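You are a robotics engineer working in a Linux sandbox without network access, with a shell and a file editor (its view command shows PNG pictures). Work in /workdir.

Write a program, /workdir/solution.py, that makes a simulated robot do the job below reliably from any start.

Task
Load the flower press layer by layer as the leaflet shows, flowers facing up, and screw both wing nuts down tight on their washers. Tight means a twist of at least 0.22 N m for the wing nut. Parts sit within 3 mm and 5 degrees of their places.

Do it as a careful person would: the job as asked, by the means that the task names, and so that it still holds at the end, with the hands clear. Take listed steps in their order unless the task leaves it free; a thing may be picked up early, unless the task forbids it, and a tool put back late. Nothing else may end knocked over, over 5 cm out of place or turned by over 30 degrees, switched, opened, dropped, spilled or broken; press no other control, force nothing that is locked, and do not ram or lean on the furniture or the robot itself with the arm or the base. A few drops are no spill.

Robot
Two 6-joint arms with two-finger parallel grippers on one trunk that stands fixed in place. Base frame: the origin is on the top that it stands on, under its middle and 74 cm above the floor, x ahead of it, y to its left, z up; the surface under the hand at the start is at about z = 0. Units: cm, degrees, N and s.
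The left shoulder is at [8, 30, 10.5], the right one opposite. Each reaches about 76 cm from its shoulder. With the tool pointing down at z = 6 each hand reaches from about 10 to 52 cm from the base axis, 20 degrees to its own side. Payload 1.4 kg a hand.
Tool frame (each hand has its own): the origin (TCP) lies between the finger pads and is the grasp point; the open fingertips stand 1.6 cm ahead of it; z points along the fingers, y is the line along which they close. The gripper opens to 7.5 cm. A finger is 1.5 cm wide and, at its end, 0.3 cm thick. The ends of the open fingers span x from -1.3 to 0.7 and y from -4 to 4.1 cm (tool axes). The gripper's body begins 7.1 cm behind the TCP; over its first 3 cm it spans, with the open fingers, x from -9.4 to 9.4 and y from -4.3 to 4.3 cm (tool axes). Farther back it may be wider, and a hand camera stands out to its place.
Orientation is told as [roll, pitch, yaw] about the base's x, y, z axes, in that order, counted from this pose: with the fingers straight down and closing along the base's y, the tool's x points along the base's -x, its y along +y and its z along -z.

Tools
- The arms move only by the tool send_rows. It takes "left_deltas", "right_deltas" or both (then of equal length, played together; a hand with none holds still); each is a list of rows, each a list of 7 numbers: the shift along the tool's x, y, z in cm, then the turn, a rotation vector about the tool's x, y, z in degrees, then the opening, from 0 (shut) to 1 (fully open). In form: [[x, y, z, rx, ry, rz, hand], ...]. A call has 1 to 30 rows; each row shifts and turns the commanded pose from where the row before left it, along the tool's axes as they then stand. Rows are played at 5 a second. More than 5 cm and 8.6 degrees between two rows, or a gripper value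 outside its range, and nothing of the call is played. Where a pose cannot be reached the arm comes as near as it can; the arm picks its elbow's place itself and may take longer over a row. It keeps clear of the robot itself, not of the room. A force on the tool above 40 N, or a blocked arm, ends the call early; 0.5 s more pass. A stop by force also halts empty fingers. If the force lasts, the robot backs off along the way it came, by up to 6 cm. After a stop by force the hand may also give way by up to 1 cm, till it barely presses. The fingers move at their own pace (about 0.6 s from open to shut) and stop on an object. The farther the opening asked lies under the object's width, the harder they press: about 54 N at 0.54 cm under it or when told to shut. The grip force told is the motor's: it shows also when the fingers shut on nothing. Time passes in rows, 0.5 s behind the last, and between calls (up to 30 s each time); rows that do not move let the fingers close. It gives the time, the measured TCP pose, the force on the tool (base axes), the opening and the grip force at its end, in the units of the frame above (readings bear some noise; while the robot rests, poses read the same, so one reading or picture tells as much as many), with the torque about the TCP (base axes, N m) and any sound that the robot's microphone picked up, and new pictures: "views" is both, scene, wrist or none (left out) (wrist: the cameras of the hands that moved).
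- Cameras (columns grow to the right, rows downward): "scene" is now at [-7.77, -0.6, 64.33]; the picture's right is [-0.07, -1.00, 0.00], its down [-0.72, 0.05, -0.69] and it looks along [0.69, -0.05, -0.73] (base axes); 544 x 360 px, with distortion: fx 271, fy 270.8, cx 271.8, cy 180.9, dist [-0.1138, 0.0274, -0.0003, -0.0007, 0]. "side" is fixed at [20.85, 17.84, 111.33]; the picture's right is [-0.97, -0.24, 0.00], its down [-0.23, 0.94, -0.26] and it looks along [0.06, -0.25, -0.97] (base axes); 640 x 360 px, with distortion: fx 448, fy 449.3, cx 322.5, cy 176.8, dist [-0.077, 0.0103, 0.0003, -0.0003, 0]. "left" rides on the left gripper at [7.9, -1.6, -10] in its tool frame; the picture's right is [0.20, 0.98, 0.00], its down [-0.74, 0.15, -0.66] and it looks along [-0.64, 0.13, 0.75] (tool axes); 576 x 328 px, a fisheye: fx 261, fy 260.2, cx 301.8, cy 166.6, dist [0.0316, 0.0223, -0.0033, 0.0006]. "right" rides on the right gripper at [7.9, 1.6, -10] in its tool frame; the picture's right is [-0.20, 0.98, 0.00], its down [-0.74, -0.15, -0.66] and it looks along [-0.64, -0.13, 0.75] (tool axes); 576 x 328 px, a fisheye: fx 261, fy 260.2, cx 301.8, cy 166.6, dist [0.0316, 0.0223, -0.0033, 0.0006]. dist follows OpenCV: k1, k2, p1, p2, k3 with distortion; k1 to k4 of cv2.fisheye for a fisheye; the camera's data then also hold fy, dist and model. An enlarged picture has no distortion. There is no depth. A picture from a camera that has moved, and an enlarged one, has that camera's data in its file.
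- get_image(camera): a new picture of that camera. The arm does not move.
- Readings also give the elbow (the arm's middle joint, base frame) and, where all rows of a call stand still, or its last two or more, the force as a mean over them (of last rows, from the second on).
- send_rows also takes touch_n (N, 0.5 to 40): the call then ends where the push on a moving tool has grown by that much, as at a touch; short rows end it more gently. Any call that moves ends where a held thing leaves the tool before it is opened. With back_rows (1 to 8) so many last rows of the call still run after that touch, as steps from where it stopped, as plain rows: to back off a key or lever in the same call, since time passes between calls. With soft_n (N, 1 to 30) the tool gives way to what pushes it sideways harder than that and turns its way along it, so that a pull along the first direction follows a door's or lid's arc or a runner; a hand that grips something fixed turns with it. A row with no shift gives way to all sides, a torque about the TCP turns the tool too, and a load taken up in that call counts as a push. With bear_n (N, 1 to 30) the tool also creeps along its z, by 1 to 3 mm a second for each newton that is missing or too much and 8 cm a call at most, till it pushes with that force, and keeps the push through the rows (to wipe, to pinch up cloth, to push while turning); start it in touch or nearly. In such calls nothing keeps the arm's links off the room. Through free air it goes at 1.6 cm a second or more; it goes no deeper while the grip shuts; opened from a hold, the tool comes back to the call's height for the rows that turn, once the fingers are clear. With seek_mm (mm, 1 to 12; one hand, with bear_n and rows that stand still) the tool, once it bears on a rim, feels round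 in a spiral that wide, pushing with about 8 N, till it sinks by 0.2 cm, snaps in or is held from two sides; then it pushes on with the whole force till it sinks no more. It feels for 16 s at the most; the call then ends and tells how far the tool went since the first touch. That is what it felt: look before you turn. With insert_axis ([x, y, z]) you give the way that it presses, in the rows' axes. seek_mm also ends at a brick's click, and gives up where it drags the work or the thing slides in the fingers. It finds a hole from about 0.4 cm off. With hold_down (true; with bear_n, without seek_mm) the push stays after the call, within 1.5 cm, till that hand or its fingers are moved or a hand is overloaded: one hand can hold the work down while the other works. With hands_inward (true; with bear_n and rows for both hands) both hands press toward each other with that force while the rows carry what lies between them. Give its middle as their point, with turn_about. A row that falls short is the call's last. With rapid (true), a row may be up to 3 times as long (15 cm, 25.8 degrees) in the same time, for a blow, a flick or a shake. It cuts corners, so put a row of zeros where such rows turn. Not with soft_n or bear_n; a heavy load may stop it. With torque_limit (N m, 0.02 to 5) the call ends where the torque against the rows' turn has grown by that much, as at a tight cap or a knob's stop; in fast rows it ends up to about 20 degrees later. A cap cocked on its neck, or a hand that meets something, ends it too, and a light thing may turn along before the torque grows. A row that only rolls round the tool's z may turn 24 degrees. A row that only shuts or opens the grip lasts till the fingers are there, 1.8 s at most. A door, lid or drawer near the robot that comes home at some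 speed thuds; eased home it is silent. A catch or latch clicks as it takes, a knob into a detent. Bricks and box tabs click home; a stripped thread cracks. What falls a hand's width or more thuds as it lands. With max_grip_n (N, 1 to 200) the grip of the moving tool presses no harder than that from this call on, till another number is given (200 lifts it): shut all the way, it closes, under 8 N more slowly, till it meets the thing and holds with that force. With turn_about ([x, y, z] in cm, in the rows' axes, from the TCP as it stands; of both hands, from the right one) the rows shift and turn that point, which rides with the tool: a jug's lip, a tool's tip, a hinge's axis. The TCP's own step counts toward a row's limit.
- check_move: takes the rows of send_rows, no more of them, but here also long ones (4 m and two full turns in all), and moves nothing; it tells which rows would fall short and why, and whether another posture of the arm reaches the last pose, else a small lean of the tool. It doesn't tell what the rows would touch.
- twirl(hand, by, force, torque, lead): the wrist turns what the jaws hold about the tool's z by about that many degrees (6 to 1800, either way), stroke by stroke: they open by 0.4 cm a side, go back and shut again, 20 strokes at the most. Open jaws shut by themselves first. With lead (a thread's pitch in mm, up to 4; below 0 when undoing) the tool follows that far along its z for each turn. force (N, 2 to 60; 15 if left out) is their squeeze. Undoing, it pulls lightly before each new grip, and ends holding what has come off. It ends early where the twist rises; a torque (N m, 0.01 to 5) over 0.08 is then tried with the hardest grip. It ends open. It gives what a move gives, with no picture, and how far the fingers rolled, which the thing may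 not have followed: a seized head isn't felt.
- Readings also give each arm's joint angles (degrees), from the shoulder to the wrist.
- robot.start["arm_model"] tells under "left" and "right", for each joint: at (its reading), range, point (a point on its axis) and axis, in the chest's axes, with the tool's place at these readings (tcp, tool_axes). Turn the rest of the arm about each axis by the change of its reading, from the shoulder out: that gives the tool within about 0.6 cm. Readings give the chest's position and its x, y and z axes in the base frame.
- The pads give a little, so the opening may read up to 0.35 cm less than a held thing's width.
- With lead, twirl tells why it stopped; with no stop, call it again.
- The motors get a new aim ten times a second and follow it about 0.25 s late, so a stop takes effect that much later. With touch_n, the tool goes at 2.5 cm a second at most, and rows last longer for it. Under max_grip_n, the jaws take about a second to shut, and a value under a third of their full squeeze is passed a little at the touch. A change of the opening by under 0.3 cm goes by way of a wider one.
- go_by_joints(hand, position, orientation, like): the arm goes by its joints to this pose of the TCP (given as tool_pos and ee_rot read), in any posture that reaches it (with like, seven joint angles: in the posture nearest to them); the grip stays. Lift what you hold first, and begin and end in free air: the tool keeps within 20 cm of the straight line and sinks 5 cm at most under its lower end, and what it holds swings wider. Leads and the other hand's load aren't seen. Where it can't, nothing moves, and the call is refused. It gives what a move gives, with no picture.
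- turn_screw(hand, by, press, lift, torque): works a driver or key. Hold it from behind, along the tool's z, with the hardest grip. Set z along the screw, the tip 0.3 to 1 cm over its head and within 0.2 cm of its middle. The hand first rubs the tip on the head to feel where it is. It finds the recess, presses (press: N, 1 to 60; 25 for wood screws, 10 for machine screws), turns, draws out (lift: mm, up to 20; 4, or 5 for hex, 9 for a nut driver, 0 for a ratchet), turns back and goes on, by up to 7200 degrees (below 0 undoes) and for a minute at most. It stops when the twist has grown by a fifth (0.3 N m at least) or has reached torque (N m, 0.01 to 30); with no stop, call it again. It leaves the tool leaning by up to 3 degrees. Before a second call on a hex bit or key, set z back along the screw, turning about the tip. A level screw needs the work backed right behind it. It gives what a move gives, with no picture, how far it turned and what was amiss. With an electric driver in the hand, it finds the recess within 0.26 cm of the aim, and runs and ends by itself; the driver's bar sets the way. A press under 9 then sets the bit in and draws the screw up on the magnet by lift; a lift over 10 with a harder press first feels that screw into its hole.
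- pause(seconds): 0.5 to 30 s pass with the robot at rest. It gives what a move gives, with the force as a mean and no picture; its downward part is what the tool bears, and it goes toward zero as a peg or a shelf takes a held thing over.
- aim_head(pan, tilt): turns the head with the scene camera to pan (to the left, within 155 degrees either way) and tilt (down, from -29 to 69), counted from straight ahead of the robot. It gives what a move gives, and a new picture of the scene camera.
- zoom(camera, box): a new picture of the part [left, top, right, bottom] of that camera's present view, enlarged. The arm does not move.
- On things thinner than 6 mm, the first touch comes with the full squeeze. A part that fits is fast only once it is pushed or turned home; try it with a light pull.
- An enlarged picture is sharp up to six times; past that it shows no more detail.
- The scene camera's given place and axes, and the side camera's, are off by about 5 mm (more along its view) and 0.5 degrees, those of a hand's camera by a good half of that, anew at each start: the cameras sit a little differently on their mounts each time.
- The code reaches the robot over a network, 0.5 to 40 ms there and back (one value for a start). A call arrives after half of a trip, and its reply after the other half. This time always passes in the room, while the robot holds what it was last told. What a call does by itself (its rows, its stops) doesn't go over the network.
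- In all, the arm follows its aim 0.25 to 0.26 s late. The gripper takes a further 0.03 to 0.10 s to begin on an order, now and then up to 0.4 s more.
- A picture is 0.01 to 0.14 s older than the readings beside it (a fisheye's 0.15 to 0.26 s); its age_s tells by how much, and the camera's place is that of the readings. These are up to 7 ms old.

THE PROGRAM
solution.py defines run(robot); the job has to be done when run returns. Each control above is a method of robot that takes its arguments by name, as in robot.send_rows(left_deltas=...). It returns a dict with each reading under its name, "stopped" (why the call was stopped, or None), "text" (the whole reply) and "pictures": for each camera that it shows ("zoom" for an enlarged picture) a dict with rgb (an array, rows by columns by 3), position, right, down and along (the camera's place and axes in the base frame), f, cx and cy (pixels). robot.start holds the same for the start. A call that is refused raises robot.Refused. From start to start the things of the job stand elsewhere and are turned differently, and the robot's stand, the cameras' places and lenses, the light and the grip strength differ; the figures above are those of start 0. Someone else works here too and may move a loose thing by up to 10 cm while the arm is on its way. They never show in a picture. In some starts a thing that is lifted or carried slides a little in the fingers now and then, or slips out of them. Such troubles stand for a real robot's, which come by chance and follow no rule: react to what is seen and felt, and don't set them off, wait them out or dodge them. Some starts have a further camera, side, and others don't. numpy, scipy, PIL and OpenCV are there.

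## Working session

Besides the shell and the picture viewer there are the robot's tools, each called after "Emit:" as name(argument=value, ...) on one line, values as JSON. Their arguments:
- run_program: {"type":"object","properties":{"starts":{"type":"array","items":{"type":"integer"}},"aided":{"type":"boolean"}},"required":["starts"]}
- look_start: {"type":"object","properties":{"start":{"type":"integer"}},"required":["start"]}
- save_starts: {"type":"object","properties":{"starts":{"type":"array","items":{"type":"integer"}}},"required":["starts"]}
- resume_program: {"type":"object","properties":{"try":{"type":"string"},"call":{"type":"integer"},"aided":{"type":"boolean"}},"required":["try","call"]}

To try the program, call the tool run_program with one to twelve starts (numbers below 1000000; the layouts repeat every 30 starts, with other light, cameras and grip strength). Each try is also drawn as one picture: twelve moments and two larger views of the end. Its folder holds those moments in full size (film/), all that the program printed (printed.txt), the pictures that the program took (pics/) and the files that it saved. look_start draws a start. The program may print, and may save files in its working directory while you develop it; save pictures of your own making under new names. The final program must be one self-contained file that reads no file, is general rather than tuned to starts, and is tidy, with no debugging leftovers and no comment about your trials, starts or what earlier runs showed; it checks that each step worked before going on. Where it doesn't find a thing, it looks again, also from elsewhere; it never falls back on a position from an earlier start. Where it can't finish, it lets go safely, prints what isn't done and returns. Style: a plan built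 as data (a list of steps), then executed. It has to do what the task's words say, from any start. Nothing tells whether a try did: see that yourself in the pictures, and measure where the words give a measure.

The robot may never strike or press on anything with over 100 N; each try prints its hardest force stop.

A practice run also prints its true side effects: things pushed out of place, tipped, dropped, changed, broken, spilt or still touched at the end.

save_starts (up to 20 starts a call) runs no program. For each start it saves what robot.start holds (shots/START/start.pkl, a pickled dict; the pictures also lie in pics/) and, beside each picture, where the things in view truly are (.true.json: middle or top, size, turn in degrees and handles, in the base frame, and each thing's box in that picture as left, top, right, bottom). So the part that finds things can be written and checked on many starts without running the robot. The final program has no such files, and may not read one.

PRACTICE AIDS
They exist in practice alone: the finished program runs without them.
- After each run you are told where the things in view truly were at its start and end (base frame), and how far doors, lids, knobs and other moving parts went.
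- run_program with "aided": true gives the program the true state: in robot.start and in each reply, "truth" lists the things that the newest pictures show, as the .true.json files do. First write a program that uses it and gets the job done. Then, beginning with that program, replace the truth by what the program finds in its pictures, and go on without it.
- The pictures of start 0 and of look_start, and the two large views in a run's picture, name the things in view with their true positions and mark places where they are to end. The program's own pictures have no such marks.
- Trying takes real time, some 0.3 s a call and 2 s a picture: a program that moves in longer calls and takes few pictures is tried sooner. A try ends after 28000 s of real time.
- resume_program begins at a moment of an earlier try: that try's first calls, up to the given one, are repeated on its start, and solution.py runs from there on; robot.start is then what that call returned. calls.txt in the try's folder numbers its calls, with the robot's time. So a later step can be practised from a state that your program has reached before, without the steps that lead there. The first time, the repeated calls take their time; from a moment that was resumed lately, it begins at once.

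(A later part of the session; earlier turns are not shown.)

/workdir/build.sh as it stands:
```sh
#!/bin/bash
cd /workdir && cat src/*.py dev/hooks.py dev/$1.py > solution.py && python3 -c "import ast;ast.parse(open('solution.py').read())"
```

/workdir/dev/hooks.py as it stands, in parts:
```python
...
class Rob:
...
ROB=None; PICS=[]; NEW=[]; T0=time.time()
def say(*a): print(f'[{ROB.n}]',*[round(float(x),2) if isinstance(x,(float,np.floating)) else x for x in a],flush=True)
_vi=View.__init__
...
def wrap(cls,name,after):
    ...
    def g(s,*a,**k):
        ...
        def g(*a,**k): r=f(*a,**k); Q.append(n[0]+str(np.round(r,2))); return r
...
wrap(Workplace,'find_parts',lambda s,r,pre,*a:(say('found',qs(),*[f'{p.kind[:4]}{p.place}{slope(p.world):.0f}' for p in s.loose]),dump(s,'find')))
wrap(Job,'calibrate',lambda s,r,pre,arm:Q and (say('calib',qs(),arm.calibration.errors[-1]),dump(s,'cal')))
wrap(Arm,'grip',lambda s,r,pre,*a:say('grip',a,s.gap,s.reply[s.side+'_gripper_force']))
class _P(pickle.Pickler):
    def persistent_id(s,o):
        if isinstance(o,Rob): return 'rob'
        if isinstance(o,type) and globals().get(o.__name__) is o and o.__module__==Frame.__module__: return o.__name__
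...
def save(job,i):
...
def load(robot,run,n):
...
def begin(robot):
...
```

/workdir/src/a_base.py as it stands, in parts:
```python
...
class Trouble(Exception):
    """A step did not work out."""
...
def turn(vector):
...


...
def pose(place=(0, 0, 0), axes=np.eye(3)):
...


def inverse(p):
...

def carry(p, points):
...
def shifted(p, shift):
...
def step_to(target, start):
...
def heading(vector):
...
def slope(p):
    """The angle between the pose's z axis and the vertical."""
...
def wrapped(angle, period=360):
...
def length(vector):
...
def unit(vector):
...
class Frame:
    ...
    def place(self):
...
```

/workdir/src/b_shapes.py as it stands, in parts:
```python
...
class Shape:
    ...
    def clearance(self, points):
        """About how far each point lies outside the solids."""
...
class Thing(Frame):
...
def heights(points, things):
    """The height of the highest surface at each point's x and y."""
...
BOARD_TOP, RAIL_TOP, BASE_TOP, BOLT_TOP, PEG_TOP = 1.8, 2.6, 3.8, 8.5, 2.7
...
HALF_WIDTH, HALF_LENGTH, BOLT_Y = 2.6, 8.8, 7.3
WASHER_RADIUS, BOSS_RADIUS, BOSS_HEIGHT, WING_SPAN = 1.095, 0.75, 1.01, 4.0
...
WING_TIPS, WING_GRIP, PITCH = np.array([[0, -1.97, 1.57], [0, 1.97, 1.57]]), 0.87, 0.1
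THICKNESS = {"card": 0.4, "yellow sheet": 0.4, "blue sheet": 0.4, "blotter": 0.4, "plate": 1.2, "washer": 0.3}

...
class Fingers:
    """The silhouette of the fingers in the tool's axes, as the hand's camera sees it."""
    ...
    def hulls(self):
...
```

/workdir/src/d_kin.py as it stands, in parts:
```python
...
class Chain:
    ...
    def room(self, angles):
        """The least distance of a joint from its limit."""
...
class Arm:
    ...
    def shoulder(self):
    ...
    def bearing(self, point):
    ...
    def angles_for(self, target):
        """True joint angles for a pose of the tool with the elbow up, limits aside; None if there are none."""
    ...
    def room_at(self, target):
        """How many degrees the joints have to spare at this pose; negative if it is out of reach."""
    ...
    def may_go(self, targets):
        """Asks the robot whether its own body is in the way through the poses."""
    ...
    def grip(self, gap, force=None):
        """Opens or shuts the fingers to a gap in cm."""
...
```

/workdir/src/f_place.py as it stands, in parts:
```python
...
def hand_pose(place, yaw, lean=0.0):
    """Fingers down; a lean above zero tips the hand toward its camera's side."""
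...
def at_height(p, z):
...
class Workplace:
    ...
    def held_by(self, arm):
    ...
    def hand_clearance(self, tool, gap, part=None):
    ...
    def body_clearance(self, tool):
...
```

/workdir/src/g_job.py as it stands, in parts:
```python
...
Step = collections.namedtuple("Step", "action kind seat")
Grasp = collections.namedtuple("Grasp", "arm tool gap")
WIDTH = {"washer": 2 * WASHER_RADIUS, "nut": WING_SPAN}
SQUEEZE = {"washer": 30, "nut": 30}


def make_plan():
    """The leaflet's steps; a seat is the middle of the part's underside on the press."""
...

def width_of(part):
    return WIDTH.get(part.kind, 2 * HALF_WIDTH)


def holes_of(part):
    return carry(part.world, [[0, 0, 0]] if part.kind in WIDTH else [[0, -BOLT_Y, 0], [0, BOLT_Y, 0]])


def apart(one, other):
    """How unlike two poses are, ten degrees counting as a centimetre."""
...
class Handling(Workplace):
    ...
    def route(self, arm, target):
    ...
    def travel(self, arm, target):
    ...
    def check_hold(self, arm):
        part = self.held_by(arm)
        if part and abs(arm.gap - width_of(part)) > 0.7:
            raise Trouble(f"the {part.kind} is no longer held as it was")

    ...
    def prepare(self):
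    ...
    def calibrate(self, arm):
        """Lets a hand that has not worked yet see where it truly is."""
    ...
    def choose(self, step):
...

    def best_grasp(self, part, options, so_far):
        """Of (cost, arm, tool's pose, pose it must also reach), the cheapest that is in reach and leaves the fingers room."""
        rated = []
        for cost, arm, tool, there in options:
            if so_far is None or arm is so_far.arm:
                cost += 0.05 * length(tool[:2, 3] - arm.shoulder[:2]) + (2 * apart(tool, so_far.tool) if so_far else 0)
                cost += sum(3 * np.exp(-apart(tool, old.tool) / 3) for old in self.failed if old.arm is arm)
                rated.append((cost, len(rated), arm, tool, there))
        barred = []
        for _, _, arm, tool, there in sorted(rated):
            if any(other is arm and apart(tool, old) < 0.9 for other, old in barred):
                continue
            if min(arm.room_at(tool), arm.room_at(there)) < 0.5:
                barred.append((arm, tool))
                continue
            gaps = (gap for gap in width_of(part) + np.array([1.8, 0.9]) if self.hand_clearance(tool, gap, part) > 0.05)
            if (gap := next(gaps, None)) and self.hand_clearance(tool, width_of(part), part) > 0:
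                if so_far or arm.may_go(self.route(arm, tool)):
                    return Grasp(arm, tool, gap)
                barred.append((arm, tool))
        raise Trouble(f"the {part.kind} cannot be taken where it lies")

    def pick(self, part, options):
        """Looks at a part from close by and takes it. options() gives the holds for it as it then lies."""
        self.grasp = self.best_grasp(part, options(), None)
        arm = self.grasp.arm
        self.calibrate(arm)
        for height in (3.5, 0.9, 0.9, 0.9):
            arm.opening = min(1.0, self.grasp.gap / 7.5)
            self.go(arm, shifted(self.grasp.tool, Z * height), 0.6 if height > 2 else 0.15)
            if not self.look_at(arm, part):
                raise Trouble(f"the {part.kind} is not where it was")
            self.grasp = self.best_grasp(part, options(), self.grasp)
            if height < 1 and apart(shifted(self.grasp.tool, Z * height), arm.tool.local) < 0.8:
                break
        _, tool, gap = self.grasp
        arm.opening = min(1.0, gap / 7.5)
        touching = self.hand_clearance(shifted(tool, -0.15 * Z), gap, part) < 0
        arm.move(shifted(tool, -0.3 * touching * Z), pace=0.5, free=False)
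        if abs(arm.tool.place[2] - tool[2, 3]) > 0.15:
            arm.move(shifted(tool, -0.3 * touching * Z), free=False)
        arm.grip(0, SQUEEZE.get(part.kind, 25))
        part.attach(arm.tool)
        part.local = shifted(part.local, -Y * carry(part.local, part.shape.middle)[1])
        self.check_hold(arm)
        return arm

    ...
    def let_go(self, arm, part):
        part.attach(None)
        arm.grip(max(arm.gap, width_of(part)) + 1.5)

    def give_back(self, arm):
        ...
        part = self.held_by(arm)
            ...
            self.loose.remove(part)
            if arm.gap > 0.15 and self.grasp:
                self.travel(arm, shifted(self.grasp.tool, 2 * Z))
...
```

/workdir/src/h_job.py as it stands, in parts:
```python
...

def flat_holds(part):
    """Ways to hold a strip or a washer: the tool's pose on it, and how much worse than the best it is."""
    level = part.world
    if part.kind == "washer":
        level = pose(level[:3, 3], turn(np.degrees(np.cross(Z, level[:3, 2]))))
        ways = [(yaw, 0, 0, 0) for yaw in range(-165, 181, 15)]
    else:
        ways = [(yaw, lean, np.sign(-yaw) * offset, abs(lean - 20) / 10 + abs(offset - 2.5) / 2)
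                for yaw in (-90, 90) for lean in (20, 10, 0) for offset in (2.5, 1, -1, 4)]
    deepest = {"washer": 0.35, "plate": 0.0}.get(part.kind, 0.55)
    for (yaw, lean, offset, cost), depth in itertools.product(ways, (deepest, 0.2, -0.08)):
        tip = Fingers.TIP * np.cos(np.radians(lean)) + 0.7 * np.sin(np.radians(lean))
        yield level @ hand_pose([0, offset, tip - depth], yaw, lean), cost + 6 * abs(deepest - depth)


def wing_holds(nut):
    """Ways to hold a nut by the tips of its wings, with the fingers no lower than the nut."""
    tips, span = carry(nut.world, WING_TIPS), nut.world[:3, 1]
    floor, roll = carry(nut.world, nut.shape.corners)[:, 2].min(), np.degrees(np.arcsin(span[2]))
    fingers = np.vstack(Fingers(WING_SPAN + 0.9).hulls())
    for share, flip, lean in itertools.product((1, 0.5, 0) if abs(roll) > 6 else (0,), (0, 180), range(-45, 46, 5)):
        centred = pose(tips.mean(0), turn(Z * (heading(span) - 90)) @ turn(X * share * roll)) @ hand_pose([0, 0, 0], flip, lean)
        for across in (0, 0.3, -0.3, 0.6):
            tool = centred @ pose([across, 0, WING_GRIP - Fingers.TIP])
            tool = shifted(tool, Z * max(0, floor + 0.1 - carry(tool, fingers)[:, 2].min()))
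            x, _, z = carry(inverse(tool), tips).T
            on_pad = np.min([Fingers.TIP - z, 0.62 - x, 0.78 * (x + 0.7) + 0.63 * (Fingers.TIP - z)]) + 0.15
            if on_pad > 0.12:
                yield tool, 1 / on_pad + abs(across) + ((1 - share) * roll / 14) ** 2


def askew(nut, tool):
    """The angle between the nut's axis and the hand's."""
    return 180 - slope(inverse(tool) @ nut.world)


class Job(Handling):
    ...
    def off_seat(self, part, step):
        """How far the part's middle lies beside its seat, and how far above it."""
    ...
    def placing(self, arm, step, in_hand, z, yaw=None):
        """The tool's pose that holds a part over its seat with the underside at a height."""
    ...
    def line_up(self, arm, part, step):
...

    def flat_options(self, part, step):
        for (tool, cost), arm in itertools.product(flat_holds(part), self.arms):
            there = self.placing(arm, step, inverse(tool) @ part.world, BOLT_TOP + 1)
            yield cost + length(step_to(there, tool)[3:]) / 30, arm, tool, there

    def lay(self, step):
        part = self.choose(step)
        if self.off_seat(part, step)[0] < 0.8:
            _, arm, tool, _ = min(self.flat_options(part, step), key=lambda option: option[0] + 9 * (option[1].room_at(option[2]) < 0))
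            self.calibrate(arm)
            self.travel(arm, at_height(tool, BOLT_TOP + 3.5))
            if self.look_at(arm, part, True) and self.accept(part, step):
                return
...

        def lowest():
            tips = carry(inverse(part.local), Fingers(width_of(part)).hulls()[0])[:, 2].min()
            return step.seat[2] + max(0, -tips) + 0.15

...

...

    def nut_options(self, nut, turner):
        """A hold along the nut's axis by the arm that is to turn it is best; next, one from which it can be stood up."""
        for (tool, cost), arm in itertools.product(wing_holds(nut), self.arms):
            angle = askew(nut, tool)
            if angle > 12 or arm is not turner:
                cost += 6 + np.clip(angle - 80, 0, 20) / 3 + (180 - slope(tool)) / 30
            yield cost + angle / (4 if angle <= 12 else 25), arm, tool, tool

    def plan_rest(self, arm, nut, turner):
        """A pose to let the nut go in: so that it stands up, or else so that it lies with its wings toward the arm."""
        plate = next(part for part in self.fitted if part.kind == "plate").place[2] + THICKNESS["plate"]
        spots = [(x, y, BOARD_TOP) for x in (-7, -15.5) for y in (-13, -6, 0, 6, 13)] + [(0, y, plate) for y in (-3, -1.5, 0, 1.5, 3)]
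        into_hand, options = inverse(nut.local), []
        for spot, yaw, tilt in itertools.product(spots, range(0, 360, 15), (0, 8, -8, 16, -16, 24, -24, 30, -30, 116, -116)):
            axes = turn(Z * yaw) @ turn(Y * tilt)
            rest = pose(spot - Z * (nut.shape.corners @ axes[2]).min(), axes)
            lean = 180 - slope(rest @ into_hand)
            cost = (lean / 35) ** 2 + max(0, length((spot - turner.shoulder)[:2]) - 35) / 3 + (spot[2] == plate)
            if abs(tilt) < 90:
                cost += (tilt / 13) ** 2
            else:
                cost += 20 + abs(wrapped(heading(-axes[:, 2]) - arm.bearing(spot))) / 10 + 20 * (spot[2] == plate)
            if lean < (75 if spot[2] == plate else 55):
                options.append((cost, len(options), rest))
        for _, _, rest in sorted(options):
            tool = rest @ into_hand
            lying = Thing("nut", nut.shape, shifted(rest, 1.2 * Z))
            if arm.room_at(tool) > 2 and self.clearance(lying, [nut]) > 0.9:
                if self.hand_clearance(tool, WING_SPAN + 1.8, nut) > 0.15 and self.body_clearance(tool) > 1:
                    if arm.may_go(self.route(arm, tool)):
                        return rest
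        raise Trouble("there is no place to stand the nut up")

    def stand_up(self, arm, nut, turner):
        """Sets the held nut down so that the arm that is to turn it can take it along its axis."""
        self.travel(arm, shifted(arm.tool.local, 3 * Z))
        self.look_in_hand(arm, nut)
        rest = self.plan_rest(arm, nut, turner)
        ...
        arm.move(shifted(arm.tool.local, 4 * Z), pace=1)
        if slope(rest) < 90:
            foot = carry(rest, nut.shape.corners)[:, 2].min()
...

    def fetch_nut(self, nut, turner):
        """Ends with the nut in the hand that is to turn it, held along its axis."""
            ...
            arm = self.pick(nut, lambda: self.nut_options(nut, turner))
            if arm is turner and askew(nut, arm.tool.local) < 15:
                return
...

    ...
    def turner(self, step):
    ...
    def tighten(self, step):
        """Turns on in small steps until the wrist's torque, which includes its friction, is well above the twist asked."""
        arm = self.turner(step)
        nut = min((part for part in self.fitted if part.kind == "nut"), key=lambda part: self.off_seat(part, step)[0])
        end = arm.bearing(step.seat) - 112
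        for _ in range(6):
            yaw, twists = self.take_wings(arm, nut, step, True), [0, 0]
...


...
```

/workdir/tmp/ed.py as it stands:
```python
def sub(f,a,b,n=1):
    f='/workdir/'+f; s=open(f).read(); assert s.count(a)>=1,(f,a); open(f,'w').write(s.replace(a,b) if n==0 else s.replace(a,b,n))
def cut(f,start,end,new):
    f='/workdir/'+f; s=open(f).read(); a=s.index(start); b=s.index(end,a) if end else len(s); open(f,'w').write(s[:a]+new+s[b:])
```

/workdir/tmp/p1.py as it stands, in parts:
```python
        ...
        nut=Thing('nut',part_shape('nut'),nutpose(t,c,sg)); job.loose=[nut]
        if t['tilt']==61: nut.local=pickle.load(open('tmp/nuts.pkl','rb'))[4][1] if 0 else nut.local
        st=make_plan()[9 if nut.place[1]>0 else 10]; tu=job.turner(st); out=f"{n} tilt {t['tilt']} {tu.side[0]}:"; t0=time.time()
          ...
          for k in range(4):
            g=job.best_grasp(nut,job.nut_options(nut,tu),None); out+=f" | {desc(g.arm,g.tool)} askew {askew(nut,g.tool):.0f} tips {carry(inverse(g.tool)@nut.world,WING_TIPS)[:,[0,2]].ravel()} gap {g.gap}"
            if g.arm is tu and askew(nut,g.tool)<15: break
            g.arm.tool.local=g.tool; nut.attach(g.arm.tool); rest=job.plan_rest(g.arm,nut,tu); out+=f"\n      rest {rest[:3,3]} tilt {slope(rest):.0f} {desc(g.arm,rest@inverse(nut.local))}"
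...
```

```bash
cd /workdir && python3 - <<'EOF'
exec(open('/workdir/tmp/ed.py').read())
G,H='src/g_job.py','src/h_job.py'
sub(G,'''Grasp = collections.namedtuple("Grasp", "arm tool gap")''','''Hold = collections.namedtuple("Hold", "cost tool width")
Grasp = collections.namedtuple("Grasp", "arm tool width gap")''')
sub(G,'''WIDTH = {"washer": 2 * WASHER_RADIUS, "nut": WING_SPAN}
SQUEEZE = {"washer": 30, "nut": 30}
''','''SMALL = ("washer", "nut")
''')
cut(G,'def width_of','def holes_of','')
sub(G,'part.kind in WIDTH','part.kind in SMALL',0); sub(H,'kind in WIDTH','kind in SMALL',0)
sub(G,'''        part = self.held_by(arm)
        if part and abs(arm.gap - width_of(part)) > 0.7:''','''        part = self.held_by(arm)
        if part and abs(arm.gap + 0.1 - self.grasp.width) > 0.7:''')
cut(G,'    def best_grasp','    def pick','''    def best_grasp(self, part, options, so_far):
        """Of (arm, hold, pose it must also reach), the cheapest that is in reach and leaves the fingers room."""
        rated = []
        for arm, (cost, tool, width), there in options:
            if so_far is None or arm is so_far.arm:
                cost += 0.05 * length(tool[:2, 3] - arm.shoulder[:2]) + (2 * apart(tool, so_far.tool) if so_far else 0)
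                cost += sum(3 * np.exp(-apart(tool, old.tool) / 3) for old in self.failed if old.arm is arm)
                rated.append((cost, len(rated), arm, tool, width, there))
        barred = []
        for _, _, arm, tool, width, there in sorted(rated):
            if any(other is arm and apart(tool, old) < 0.45 for other, old in barred):
                continue
            if min(arm.room_at(tool), arm.room_at(there)) < 0.5:
                barred.append((arm, tool))
                continue
            gaps = (gap for gap in (width + 1.8, width + 0.9) if self.hand_clearance(tool, gap, part) > 0.05)
            if (gap := next(gaps, None)) and self.hand_clearance(tool, width, part) > 0:
                if so_far or arm.may_go(self.route(arm, tool)):
                    return Grasp(arm, tool, width, gap)
                barred.append((arm, tool))
        raise Trouble(f"the {part.kind} cannot be taken where it lies")

''')
sub(G,'_, tool, gap = self.grasp','_, tool, _, gap = self.grasp')
sub(G,'arm.grip(0, SQUEEZE.get(part.kind, 25))','arm.grip(0, 30 if part.kind in SMALL else 25)')
sub(G,'arm.grip(max(arm.gap, width_of(part)) + 1.5)','arm.grip(max(arm.gap, self.grasp.width) + 1.5)')
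sub(G,'if arm.gap > 0.15 and self.grasp:','if arm.gap > 0.15:')
cut(H,'def flat_holds','def askew','''def flat_holds(part):
    """Ways to hold a strip or a washer; the cost tells how much worse than the best each is."""
    level, width = part.world, 2 * HALF_WIDTH
    if part.kind == "washer":
        level, width = pose(level[:3, 3], turn(np.degrees(np.cross(Z, level[:3, 2])))), 2 * WASHER_RADIUS
        ways = [(yaw, 0, 0, 0) for yaw in range(-165, 181, 15)]
    else:
        ways = [(yaw, lean, np.sign(-yaw) * offset, abs(lean - 20) / 10 + abs(offset - 2.5) / 2)
                for yaw in (-90, 90) for lean in (20, 10, 0) for offset in (2.5, 1, -1, 4)]
    deepest = {"washer": 0.35, "plate": 0.0}.get(part.kind, 0.55)
    for (yaw, lean, offset, cost), depth in itertools.product(ways, (deepest, 0.2, -0.08)):
        tip = Fingers.TIP * np.cos(np.radians(lean)) + 0.7 * np.sin(np.radians(lean))
        yield Hold(cost + 6 * abs(deepest - depth), level @ hand_pose([0, offset, tip - depth], yaw, lean), width)


def nut_holds(nut, contacts, depth):
    """Ways to hold a nut between two of its points, so deep in the fingers if these stay no lower than the nut."""
    contacts = carry(nut.world, contacts)
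    span, width = unit(contacts[1] - contacts[0]), length(contacts[1] - contacts[0])
    floor, roll = carry(nut.world, nut.shape.corners)[:, 2].min(), np.degrees(np.arcsin(span[2]))
    fingers = np.vstack(Fingers(width + 0.9).hulls())
    shares = [0] if abs(roll) < 6 else [share for share in (0, 0.5, 1) if abs(roll * share) < 40 and abs(roll * (1 - share)) < 20]
    for share, flip, lean in itertools.product(shares, (0, 180), range(-45, 46, 5)):
        centred = pose(contacts.mean(0), turn(Z * (heading(span) - 90)) @ turn(X * share * roll)) @ hand_pose([0, 0, 0], flip, lean)
        for across, short in ((0, 0), (0.3, 0), (-0.3, 0), (0.6, 0), (0, depth - 0.3)):
            tool = centred @ pose([across, 0, depth - short - Fingers.TIP])
            tool = shifted(tool, Z * max(0, floor + 0.1 - carry(tool, fingers)[:, 2].min()))
            x, _, z = carry(inverse(tool), contacts).T
            on_pad = np.min([Fingers.TIP - z, 0.62 - x, 0.78 * (x + 0.7) + 0.63 * (Fingers.TIP - z)]) + 0.15
            if on_pad > 0.12:
                yield Hold(1 / min(on_pad, 0.7) + abs(across) + short + ((1 - share) * roll / 14) ** 2, tool, width)


''')
cut(H,'    def flat_options','        if self.off_seat(part, step)[0] < 0.8','''    def flat_options(self, part, step):
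        for hold, arm in itertools.product(flat_holds(part), self.arms):
            there = self.placing(arm, step, inverse(hold.tool) @ part.world, BOLT_TOP + 1)
            yield arm, hold._replace(cost=hold.cost + length(step_to(there, hold.tool)[3:]) / 30), there

    def lay(self, step):
        part = self.choose(step)
''')
sub(H,'''            _, arm, tool, _ = min(self.flat_options(part, step), key=lambda option: option[0] + 9 * (option[1].room_at(option[2]) < 0))
            self.calibrate(arm)
            self.travel(arm, at_height(tool, BOLT_TOP + 3.5))
''','''            arm = self.turner(step)
            self.calibrate(arm)
            self.travel(arm, hand_pose([0, step.seat[1], BOLT_TOP + 3.5], -60 * arm.sign, 10))
''')
sub(H,'Fingers(width_of(part))','Fingers(self.grasp.width)')
cut(H,'    def nut_options','    def stand_up','''    def nut_options(self, nut, turner):
        """Best is a hold on the wing tips along the nut's axis by the arm that is to turn it; next, one to stand it up from."""
        for contacts, depth, extra in ((WING_TIPS, WING_GRIP, 0), (BOSS_SIDES, 0.45, 0), (BOSS_ENDS, 0.45, 12)):
            for hold, arm in itertools.product(nut_holds(nut, contacts, depth), self.arms):
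                angle = askew(nut, hold.tool)
                if angle <= 12 and arm is turner and contacts is WING_TIPS:
                    cost = angle / 4
                else:
                    cost = 6 + extra + angle / 25 + np.clip(angle - 80, 0, 20) / 3 + (180 - slope(hold.tool)) / 30
                yield arm, hold._replace(cost=hold.cost + cost), hold.tool

    def plan_rest(self, arm, nut, turner):
        """A pose to let the nut go in: so that it stands up, or else so that it lies with its wings toward the arm."""
        stack = heights(np.zeros((1, 3)), [self.press] + self.fitted)[0]
        spots = [(x, y, BOARD_TOP) for x in (-7, -15.5) for y in (-13, -6, 0, 6, 13)] + [(0, y, stack) for y in (-3, -1.5, 0, 1.5, 3)]
        into_hand, options = inverse(nut.local), []
        turns = [turn(Y * tilt) for tilt in (0, 8, -8, 16, -16, 24, -24, 90, -90, 116, -116)] + [turn(X * tilt) for tilt in (12, -12, 24, -24)]
        for spot, yaw, tilted in itertools.product(spots, range(0, 360, 15), turns):
            axes = turn(Z * yaw) @ tilted
            rest = pose(spot - Z * (nut.shape.corners @ axes[2]).min(), axes)
            lean, raised = 180 - slope(rest @ into_hand), spot[2] > BOARD_TOP
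            cost = (lean / 35) ** 2 + max(0, length((spot - turner.shoulder)[:2]) - 35) / 3 + raised
            if slope(rest) < 45:
                cost += (slope(rest) / 13) ** 2
            else:
                cost += 20 + abs(wrapped(heading(-axes[:, 2]) - turner.bearing(spot))) / 10 + abs(spot[0] + 7) / 3
            if lean < (75 if raised else 55) and not (raised and slope(rest) > 45):
                options.append((cost, len(options), rest))
        for _, _, rest in sorted(options):
            tool = rest @ into_hand
            if arm.room_at(tool) > 2 and self.clearance(Thing("nut", nut.shape, shifted(rest, 0.7 * Z)), [nut]) > 0.6:
                if self.hand_clearance(shifted(tool, 0.4 * Z), self.grasp.width + 1.8, nut) > 0.25 and self.body_clearance(tool) > 0.8:
                    if arm.may_go(self.route(arm, tool)):
                        return rest
        raise Trouble("there is no place to stand the nut up")

''')
sub(H,'if slope(rest) < 90:','if slope(rest) < 45:')
sub(H,'if arm is turner and askew(nut, arm.tool.local) < 15:','if arm is turner and askew(nut, arm.tool.local) < 15 and self.grasp.width > 3:')
sub('src/b_shapes.py','THICKNESS = {','BOSS_SIDES, BOSS_ENDS = np.array([[-BOSS_RADIUS, 0, 0.65], [BOSS_RADIUS, 0, 0.65]]), np.array([[0, 0, 0], [0, 0, 1.6]])\nTHICKNESS = {')
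sub('tmp/p1.py','if g.arm is tu and askew(nut,g.tool)<15: break','job.grasp=g; out+=f" w {g.width:.1f}"\n            if g.arm is tu and askew(nut,g.tool)<15 and g.width>3: break')
sub('tmp/p1.py',' tips {carry(inverse(g.tool)@nut.world,WING_TIPS)[:,[0,2]].ravel()} gap {g.gap}',' c {g.gap:.1f}')
sub('tmp/p1.py',"nut.local=pickle.load(open('tmp/nuts.pkl','rb'))[4][1] if 0 else nut.local","nut.local=min([N for _,N in pickle.load(open('tmp/nuts.pkl','rb'))],key=lambda N:length(N[:3,3]-nut.place))")
EOF
timeout 560 python3 tmp/p1.py $(seq 0 29) | cut -c1-230
```

```text
1 tilt 90 r: | r lean 0 j[  71.  -22.  147.   55.   90. -100.] askew 90 c 3.4 w 1.6
      rest [ -7.   -13.     2.55] tilt 90 r lean 16 j[ 28.   4. 120.  57.  74. -92.] | r lean 0 j[ 30.  15. 108.  58.  90.  -0.] askew 0 c 5.7 w 3.9 2.9
1 tilt 90 r: | r lean 0 j[ 43. -13. 141.  52.  90.  52.] askew 90 c 3.4 w 1.6
      rest [ -7.   -13.     2.55] tilt 90 r lean 16 j[ 28.   4. 120.  57.  74. -92.] | r lean 0 j[ 30.  15. 108.  58.  90.  -0.] askew 0 c 5.7 w 3.9 3.4
3 tilt 90 l: | l lean 40 j[103.  24. 119.  50. 128. -70.] askew 50 c 5.7 w 3.9
      rest [-7.  13.   1.9] tilt 8 l lean 42 j[ 50.  -8. 138.  18. 120.  42.] | l lean 0 j[ 33.  18. 103.  59.  90.  48.] askew 0 c 5.7 w 3.9 0.5
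3 tilt 90 l: | l lean 20 j[ 57.  24. 106.  60.  73.  59.] askew 70 c 5.7 w 3.9
      rest [-15.5    6.     2.11] tilt 24 l lean 47 j[ 61. -17. 150.   0.  98.  16.] | l lean 0 j[ 56.  20. 100.  60.  90.  26.] askew 0 c 5.7 w 3.9 1.2
7 tilt 116 r: | l lean 35 j[ 73.  45.  68.  63.  55. -83.] askew 81 c 5.7 w 3.9
      rest [-7.   -6.    2.55] tilt 90 l lean 9 j[57. 45. 60. 74. 99. 87.] | r lean 10 j[ 40.  13. 107.  50.  92.  10.] askew 10 c 4.8 w 3.9 3.0
7 tilt 116 r: | r lean 40 j[131. -21. 165.  50. 128. -68.] askew 76 c 5.7 w 3.9
      rest [-15.5  -13.     2.11] tilt 24 r lean 52 j[ 72.  -4. 136.  62. 140. 109.] | r lean 0 j[ 53. -12. 135.  57.  90. -97.] askew 0 c 5.7 w 3.9 0.7
11 tilt 116 l: | r lean 35 j[  69.   38.   79.   75.   57. -112.] askew 81 c 5.7 w 3.9
      rest [-7.   13.    2.55] tilt 90 r lean 9 j[ 58.  49.  54.  80.  99. 103.] | l lean 0 j[40. 22. 98. 60. 90. -5.] askew 0 c 5.7 w 3.9 2.2
11 tilt 116 l: | l lean 40 j[109.   7. 142.  44. 128. -70.] askew 76 c 5.7 w 3.9
      rest [-15.5    6.     2.11] tilt 24 l lean 52 j[ 67. -18. 154.  -5. 107.  14.] | l lean 0 j[58. 21. 99. 60. 90. 13.] askew 0 c 5.7 w 3.9 0.5
12 tilt 116 l: | l lean 45 j[ 82. -50. 166.  25. 114.  27.] askew 71 c 5.7 w 3.9
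      rest [-15.5    6.     2.11] tilt 24 l lean 47 j[ 90.  13. 132.  35. 137. -91.] | l lean 0 j[ 53.  17. 104.  59.  90.  53.] askew 0 c 5.7 w 3.9 0.9
12 tilt 116 l: | r lean 35 j[ 71.  26.  99.  37.  59. -59.] askew 81 c 4.8 w 3.9
      rest [-7.   13.    2.55] tilt 90 r lean 9 j[ 58.  49.  54.  79.  99. 103.] | l lean 0 j[40. 22. 98. 60. 90. -5.] askew 0 c 5.7 w 3.9 2.0
13 tilt 116 r: | l lean 35 j[ 73.  34.  86.  49.  56. -71.] askew 81 c 5.7 w 3.9
      rest [-7.   -6.    2.55] tilt 90 l lean 9 j[57. 45. 60. 74. 99. 87.] | r lean 10 j[ 40.  13. 107.  50.  92.  10.] askew 10 c 4.8 w 3.9 2.8
13 tilt 116 r: | r lean 40 j[127. -29. 168.  44. 130. -85.] askew 76 c 5.7 w 3.9
      rest [-15.5  -13.     2.11] tilt 24 r lean 52 j[ 72.  -4. 136.  62. 140. 109.] | r lean 0 j[ 53. -12. 135.  57.  90. -97.] askew 0 c 5.7 w 3.9 0.5
19 tilt 61 r: | r lean 36 j[ 55. -73. 167.  51.  84. -99.] askew 52 c 4.8 w 3.9
      rest [ -7.  -13.    1.9] tilt 8 r lean 44 j[-29.   6. 137.  49.  47.  71.] | r lean 0 j[ 18.   3. 121.  56.  90. -57.] askew 0 c 5.7 w 3.9 0.8
19 tilt 61 r: | r lean 36 j[ 55. -73. 167.  51.  84. -99.] askew 52 c 4.8 w 3.9
      rest [ -7.  -13.    1.9] tilt 8 r lean 44 j[-29.   6. 137.  49.  47.  71.] | r lean 0 j[ 18.   3. 121.  56.  90. -57.] askew 0 c 5.7 w 3.9 0.6
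20 tilt 90 l: | l lean 0 j[ 67.  14. 114.  52.  90.  18.] askew 90 c 2.5 w 1.6
      rest [-7.   13.    2.55] tilt 90 l lean 16 j[ 40.  10. 112.  56. 106.  85.] | l lean 0 j[40. 22. 98. 60. 90. -5.] askew 0 c 5.7 w 3.9 4.0
20 tilt 90 l: | l lean 40 j[ 93.  37. 100.  74. 118. -39.] askew 50 c 5.7 w 3.9
      rest [-7.  13.   1.9] tilt 8 l lean 42 j[  24.   17.  108.   64.   48. -100.] | l lean 0 j[ 32.   9. 114.  57.  90. 107.] askew 0 c 5.7 w 3.9 0.4
22 tilt 0 l: | l lean 5 j[ 62.   1. 127.  48.  93.  38.] askew 5 c 4.8 w 3.9 0.1
24 tilt 0 r: | r lean 0 j[ 74. -10. 139.  51.  90. -79.] askew 0 c 3.3 w 1.5
      rest [ -7.  -13.    1.8] tilt 0 r lean 0 j[ 21.   2. 124.  55.  90. 111.] | r lean 0 j[ 26.  14. 109.  58.  90.  26.] askew 0 c 4.8 w 3.9 1.0
25 tilt 0 r: | r lean 0 j[ 85.  16. 112.  52.  90. -39.] askew 0 c 2.4 w 1.5
      rest [ -7.  -13.    1.8] tilt 0 r lean 0 j[ 13. -12. 136.  56.  90. 103.] | r lean 0 j[ 21.  -0. 124.  56.  90.  21.] askew 0 c 4.8 w 3.9 0.6
27 tilt 0 l: | l lean 0 j[ 76.   2. 128.  50.  90. -72.] askew 0 c 3.3 w 1.5
      rest [-7.  13.   1.8] tilt 0 l lean 0 j[ 45.  19. 103.  58.  90. -45.] | l lean 0 j[ 35.  20. 101.  60.  90.  35.] askew 0 c 4.8 w 3.9 0.6
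```

```bash
cd /workdir && python3 - <<'EOF'
exec(open('/workdir/tmp/ed.py').read())
K='dev/hooks.py'
sub(K,"def say(*a): print(f'[{ROB.n}]',*[round(float(x),2) if isinstance(x,(float,np.floating)) else x for x in a],flush=True)",
"_print=print; LOG=open('log.txt','w')\ndef say(*a): _print(f'[{ROB.n}]',*[round(float(x),2) if isinstance(x,(float,np.floating)) else x for x in a],flush=True,file=LOG)\ndef print(*a): _print(*a,flush=True); say('PRINT',*a)")
sub(K,"wrap(Job,'calibrate'","wrap(Handling,'calibrate'")
sub(K,"class _P(","""def _d(a,tool): return f"{a.side[0]} {tool[:3,3]} lean {180-slope(tool):.0f} j{a.angles_for(tool).round()}"
wrap(Handling,'best_grasp',lambda s,r,pre,part,o,so: (so is None or apart(so.tool,r.tool)>0.6) and say('grasp',_d(r.arm,r.tool),'w',r.width,'gap',r.gap,'askew',askew(part,r.tool),'t',round(time.time()-T0)))
wrap(Job,'plan_rest',lambda s,r,pre,arm,nut,t: say('rest',r[:3,3],slope(r),_d(arm,r@inverse(nut.local))))
wrap(Arm,'may_go',lambda s,r,pre,t: r or say('barred',_d(s,t[-1])))
class _P(""")
EOF
cat > show.sh <<'EOF'
#!/bin/bash
d=$(ls -d /workdir/runs/$1* | head -1); f=$d/log.txt; [ -f $f ] || f=$d/printed.txt; sed -E 's/ +/ /g; s/look //; s/True //; s/\[ /[/g; s/\b0\././g' $f | cut -c1-${2:-190}
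EOF
cat > dev/e13.py <<'EOF'
def run(robot):
    job=begin(robot); job.prepare(); save(job,0)
    nuts=[p for p in job.loose if p.kind=='nut']; nut=min(nuts,key=lambda p:p.place[0]-slope(p.world))
    step=make_plan()[9 if nut.place[1]>0 else 10]
    try:
        job.fetch_nut(nut,job.turner(step)); arm=job.turner(step)
        job.line_up(arm,nut,step); say('askew',askew(nut,arm.tool.local),nut.local[:3,3]); print('fetched',round(time.time()-T0))
    except Trouble as e: print('TROUBLE',e)
EOF
./build.sh e13
```

```text
(no output)
```

Emit:
run_program(starts=[1,7,19,24], aided=true)

```text
start 1: the program ran to its end; ended at 106 s after 65 calls; force stops 0; side effects: press nut1 is still touched; picture: runs/021_start1/film.png
truly, at the start (base frame, cm): press card middle [30.7, 22.5, 2.8], turned -90.0 degrees; yellow flower sheet middle [38.9, -28.5, 2.8], turned -90.0 degrees; white blotter middle [38.9, 22.5, 2.8], turned -90.0 degrees; press card middle [22.5, -28.5, 2.8], turned -90.0 degrees; blue flower sheet middle [22.5, 22.5, 2.8], turned -90.0 degrees; white blotter middle [47.1, 22.5, 2.8], turned -90.0 degrees; press plate middle [30.7, -28.5, 3.2], turned -90.0 degrees; press washer middle [26.5, 0.0, 2.9], turned -90.0 degrees; press washer middle [26.5, -6.0, 2.9], turned -90.0 degrees; wing nut middle [22.8, 5.5, 2.9], turned 138.0 degrees; wing nut middle [15.5, -16.1, 0.7], turned -9.0 degrees; flower press leaflet middle [63.0, 27.0, 13.3], turned -90.0 degrees; yellow painting shirt middle [62.1, -18.9, 3.8], its own corners (two of the hem, then the upper outer ends) [[64.4, -15.9, 0.5], [63.4, -21.7, 0.5], [65.3, -28.4, 0.5], [57.8, -13.9, 0.5]], the middle of its top edge [61.7, -22.4, 6.4], 18% lying open; washing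 basket middle [62.7, -20.0, 3.0], turned -90.0 degrees; press base middle [37.5, -3.0, 5.1], turned -90.0 degrees; drawing board middle [34.5, -3.0, 1.5], turned -90.0 degrees
truly, at the end (base frame, cm): press card middle [30.7, 22.5, 2.8], turned -90.0 degrees; yellow flower sheet middle [38.9, -28.5, 2.8], turned -90.0 degrees; white blotter middle [38.9, 22.5, 2.8], turned -90.0 degrees; press card middle [22.5, -28.5, 2.8], turned -90.0 degrees; blue flower sheet middle [22.5, 22.5, 2.8], turned -90.0 degrees; white blotter middle [47.1, 22.5, 2.8], turned -90.0 degrees; press plate middle [30.7, -28.5, 3.2], turned -90.0 degrees; press washer middle [26.5, 0.0, 2.9], turned -90.0 degrees; press washer middle [26.5, -6.0, 2.9], turned -90.0 degrees; wing nut middle [22.8, 5.5, 2.9], turned 138.0 degrees; wing nut middle [29.5, -16.2, 5.5], turned -62.0 degrees; drawing board middle [34.5, -3.0, 1.5], turned -90.0 degrees; press base middle [37.5, -3.0, 5.1], turned -90.0 degrees; flower press leaflet middle [63.0, 27.0, 13.3], turned -90.0 degrees; yellow painting shirt middle [62.1, -18.9, 3.8], its own corners (two of the hem, then the upper outer ends) [[64.4, -15.9, 0.5], [63.4, -21.7, 0.5], [65.3, -28.4, 0.5], [57.8, -13.9, 0.5]], the middle of its top edge [61.7, -22.4, 6.4], 18% lying open; washing basket middle [62.7, -20.0, 3.0], turned -90.0 degrees
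TROUBLE there is no place to stand the nut up

start 7: the program ran to its end; ended at 41 s after 23 calls; force stops 0; side effects: none; picture: runs/021_start7/film.png
truly, at the start (base frame, cm): press card middle [30.7, 22.5, 2.8], turned -90.0 degrees; yellow flower sheet middle [38.9, -28.5, 2.8], turned -90.0 degrees; white blotter middle [38.9, 22.5, 2.8], turned -90.0 degrees; press card middle [22.5, -28.5, 2.8], turned -90.0 degrees; blue flower sheet middle [22.5, 22.5, 2.8], turned -90.0 degrees; white blotter middle [47.1, 22.5, 2.8], turned -90.0 degrees; press plate middle [30.7, -28.5, 3.2], turned -90.0 degrees; press washer middle [26.5, 0.0, 2.9], turned -90.0 degrees; press washer middle [26.5, -6.0, 2.9], turned -90.0 degrees; wing nut middle [23.9, 5.4, 2.9], turned 73.0 degrees; wing nut middle [13.3, -16.6, 0.6], turned 113.0 degrees; flower press leaflet middle [63.0, 27.0, 13.3], turned -90.0 degrees; yellow painting shirt middle [62.1, -18.9, 3.8], its own corners (two of the hem, then the upper outer ends) [[64.4, -15.9, 0.5], [63.4, -21.7, 0.5], [65.3, -28.4, 0.5], [57.8, -13.9, 0.5]], the middle of its top edge [61.7, -22.4, 6.4], 18% lying open; washing basket middle [62.7, -20.0, 3.0], turned -90.0 degrees; press base middle [37.5, -3.0, 5.1], turned -90.0 degrees; drawing board middle [34.5, -3.0, 1.5], turned -90.0 degrees
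truly, at the end (base frame, cm): press card middle [30.7, 22.5, 2.8], turned -90.0 degrees; yellow flower sheet middle [38.9, -28.5, 2.8], turned -90.0 degrees; white blotter middle [38.9, 22.5, 2.8], turned -90.0 degrees; press card middle [22.5, -28.5, 2.8], turned -90.0 degrees; blue flower sheet middle [22.5, 22.5, 2.8], turned -90.0 degrees; white blotter middle [47.1, 22.5, 2.8], turned -90.0 degrees; press plate middle [30.7, -28.5, 3.2], turned -90.0 degrees; press washer middle [26.5, 0.0, 2.9], turned -90.0 degrees; press washer middle [26.5, -6.0, 2.9], turned -90.0 degrees; wing nut middle [23.9, 5.4, 2.9], turned 73.0 degrees; wing nut middle [13.3, -16.6, 0.6], turned 113.0 degrees; drawing board middle [34.5, -3.0, 1.5], turned -90.0 degrees; press base middle [37.5, -3.0, 5.1], turned -90.0 degrees; flower press leaflet middle [63.0, 27.0, 13.3], turned -90.0 degrees
TROUBLE the nut cannot be taken where it lies

start 19: the program ran to its end; ended at 40 s after 17 calls; force stops 0; side effects: none; picture: runs/021_start19/film.png
truly, at the start (base frame, cm): press card middle [30.7, 12.5, 2.8], turned -90.0 degrees; yellow flower sheet middle [38.9, -38.5, 2.8], turned -90.0 degrees; white blotter middle [38.9, 12.5, 2.8], turned -90.0 degrees; press card middle [22.5, -38.5, 2.8], turned -90.0 degrees; blue flower sheet middle [22.5, 12.5, 2.8], turned -90.0 degrees; white blotter middle [47.1, 12.5, 2.8], turned -90.0 degrees; press plate middle [30.7, -38.5, 3.2], turned -90.0 degrees; press washer middle [26.5, -10.0, 2.9], turned -90.0 degrees; press washer middle [26.5, -16.0, 2.9], turned -90.0 degrees; wing nut middle [21.3, -2.6, 2.9], turned 73.0 degrees; wing nut middle [17.3, -17.6, 1.2], turned -115.0 degrees; press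 base middle [37.5, -13.0, 5.1], turned -90.0 degrees; drawing board middle [34.5, -13.0, 1.5], turned -90.0 degrees; yellow painting shirt middle [62.1, -28.9, 3.8], its own corners (two of the hem, then the upper outer ends) [[64.4, -25.9, 0.5], [63.4, -31.7, 0.5], [65.3, -38.4, 0.5], [57.8, -23.9, 0.5]], the middle of its top edge [61.7, -32.4, 6.4], 18% lying open; washing basket middle [62.7, -30.0, 3.0], turned -90.0 degrees; flower press leaflet middle [63.0, 17.0, 13.3], turned -90.0 degrees
truly, at the end (base frame, cm): press card middle [30.7, 12.5, 2.8], turned -90.0 degrees; yellow flower sheet middle [38.9, -38.5, 2.8], turned -90.0 degrees; white blotter middle [38.9, 12.5, 2.8], turned -90.0 degrees; press card middle [22.5, -38.5, 2.8], turned -90.0 degrees; blue flower sheet middle [22.5, 12.5, 2.8], turned -90.0 degrees; white blotter middle [47.1, 12.5, 2.8], turned -90.0 degrees; press plate middle [30.7, -38.5, 3.2], turned -90.0 degrees; press washer middle [26.5, -10.0, 2.9], turned -90.0 degrees; press washer middle [26.5, -16.0, 2.9], turned -90.0 degrees; wing nut middle [21.3, -2.6, 2.9], turned 73.0 degrees; wing nut middle [17.3, -17.6, 1.2], turned -115.0 degrees; drawing board middle [34.5, -13.0, 1.5], turned -90.0 degrees; press base middle [37.5, -13.0, 5.1], turned -90.0 degrees; flower press leaflet middle [63.0, 17.0, 13.3], turned -90.0 degrees
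TROUBLE the nut is not where it was

start 24: the program ran to its end; ended at 85 s after 49 calls; force stops 0; side effects: none; picture: runs/021_start24/film.png
truly, at the start (base frame, cm): press card middle [30.7, 22.5, 2.8], turned -90.0 degrees; yellow flower sheet middle [38.9, -28.5, 2.8], turned -90.0 degrees; white blotter middle [38.9, 22.5, 2.8], turned -90.0 degrees; press card middle [22.5, -28.5, 2.8], turned -90.0 degrees; blue flower sheet middle [22.5, 22.5, 2.8], turned -90.0 degrees; white blotter middle [47.1, 22.5, 2.8], turned -90.0 degrees; press plate middle [30.7, -28.5, 3.2], turned -90.0 degrees; press washer middle [26.5, 0.0, 2.9], turned -90.0 degrees; press washer middle [26.5, -6.0, 2.9], turned -90.0 degrees; wing nut middle [19.9, 9.2, 2.9], turned -16.0 degrees; wing nut middle [15.6, -12.4, 1.1], turned -27.0 degrees; flower press leaflet middle [62.8, 27.8, 13.3], turned -89.0 degrees; yellow painting shirt middle [62.1, -18.9, 3.8], its own corners (two of the hem, then the upper outer ends) [[64.4, -15.9, 0.5], [63.4, -21.7, 0.5], [65.3, -28.4, 0.5], [57.8, -13.9, 0.5]], the middle of its top edge [61.7, -22.4, 6.4], 18% lying open; washing basket middle [62.7, -20.0, 3.0], turned -90.0 degrees; press base middle [37.5, -3.0, 5.1], turned -90.0 degrees; drawing board middle [34.5, -3.0, 1.5], turned -90.0 degrees
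truly, at the end (base frame, cm): press card middle [30.7, 22.5, 2.8], turned -90.0 degrees; yellow flower sheet middle [38.9, -28.5, 2.8], turned -90.0 degrees; white blotter middle [38.9, 22.5, 2.8], turned -90.0 degrees; press card middle [22.5, -28.5, 2.8], turned -90.0 degrees; blue flower sheet middle [22.5, 22.5, 2.8], turned -90.0 degrees; white blotter middle [47.1, 22.5, 2.8], turned -90.0 degrees; press plate middle [30.7, -28.5, 3.2], turned -90.0 degrees; press washer middle [26.5, 0.0, 2.9], turned -90.0 degrees; press washer middle [26.5, -6.0, 2.9], turned -90.0 degrees; wing nut middle [19.9, 9.2, 2.9], turned -15.0 degrees; wing nut middle [28.5, -10.3, 2.9], turned -93.0 degrees; drawing board middle [34.5, -3.0, 1.5], turned -90.0 degrees; press base middle [37.5, -3.0, 5.1], turned -90.0 degrees; flower press leaflet middle [62.8, 27.8, 13.3], turned -89.0 degrees; yellow painting shirt middle [62.1, -18.9, 3.8], its own corners (two of the hem, then the upper outer ends) [[64.4, -15.9, 0.5], [63.4, -21.7, 0.5], [65.3, -28.4, 0.5], [57.8, -13.9, 0.5]], the middle of its top edge [61.7, -22.4, 6.4], 18% lying open; washing basket middle [62.7, -20.0, 3.0], turned -90.0 degrees
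TROUBLE the nut is not where it was
```

```bash
cd /workdir; for s in 1 7 19 24; do echo == $s; ./show.sh 021_start$s/ 200 | grep -v -e '^\[[0-9]*\] found'; done
```

```text
== 1
== 7
== 19
== 24sed: can't read /workdir/runs/021_start1/calls.txt/printed.txt: Not a directory
sed: can't read /workdir/runs/021_start7/calls.txt/printed.txt: Not a directory
sed: can't read /workdir/runs/021_start19/calls.txt/printed.txt: Not a directory
sed: can't read /workdir/runs/021_start24/calls.txt/printed.txt: Not a directory
```

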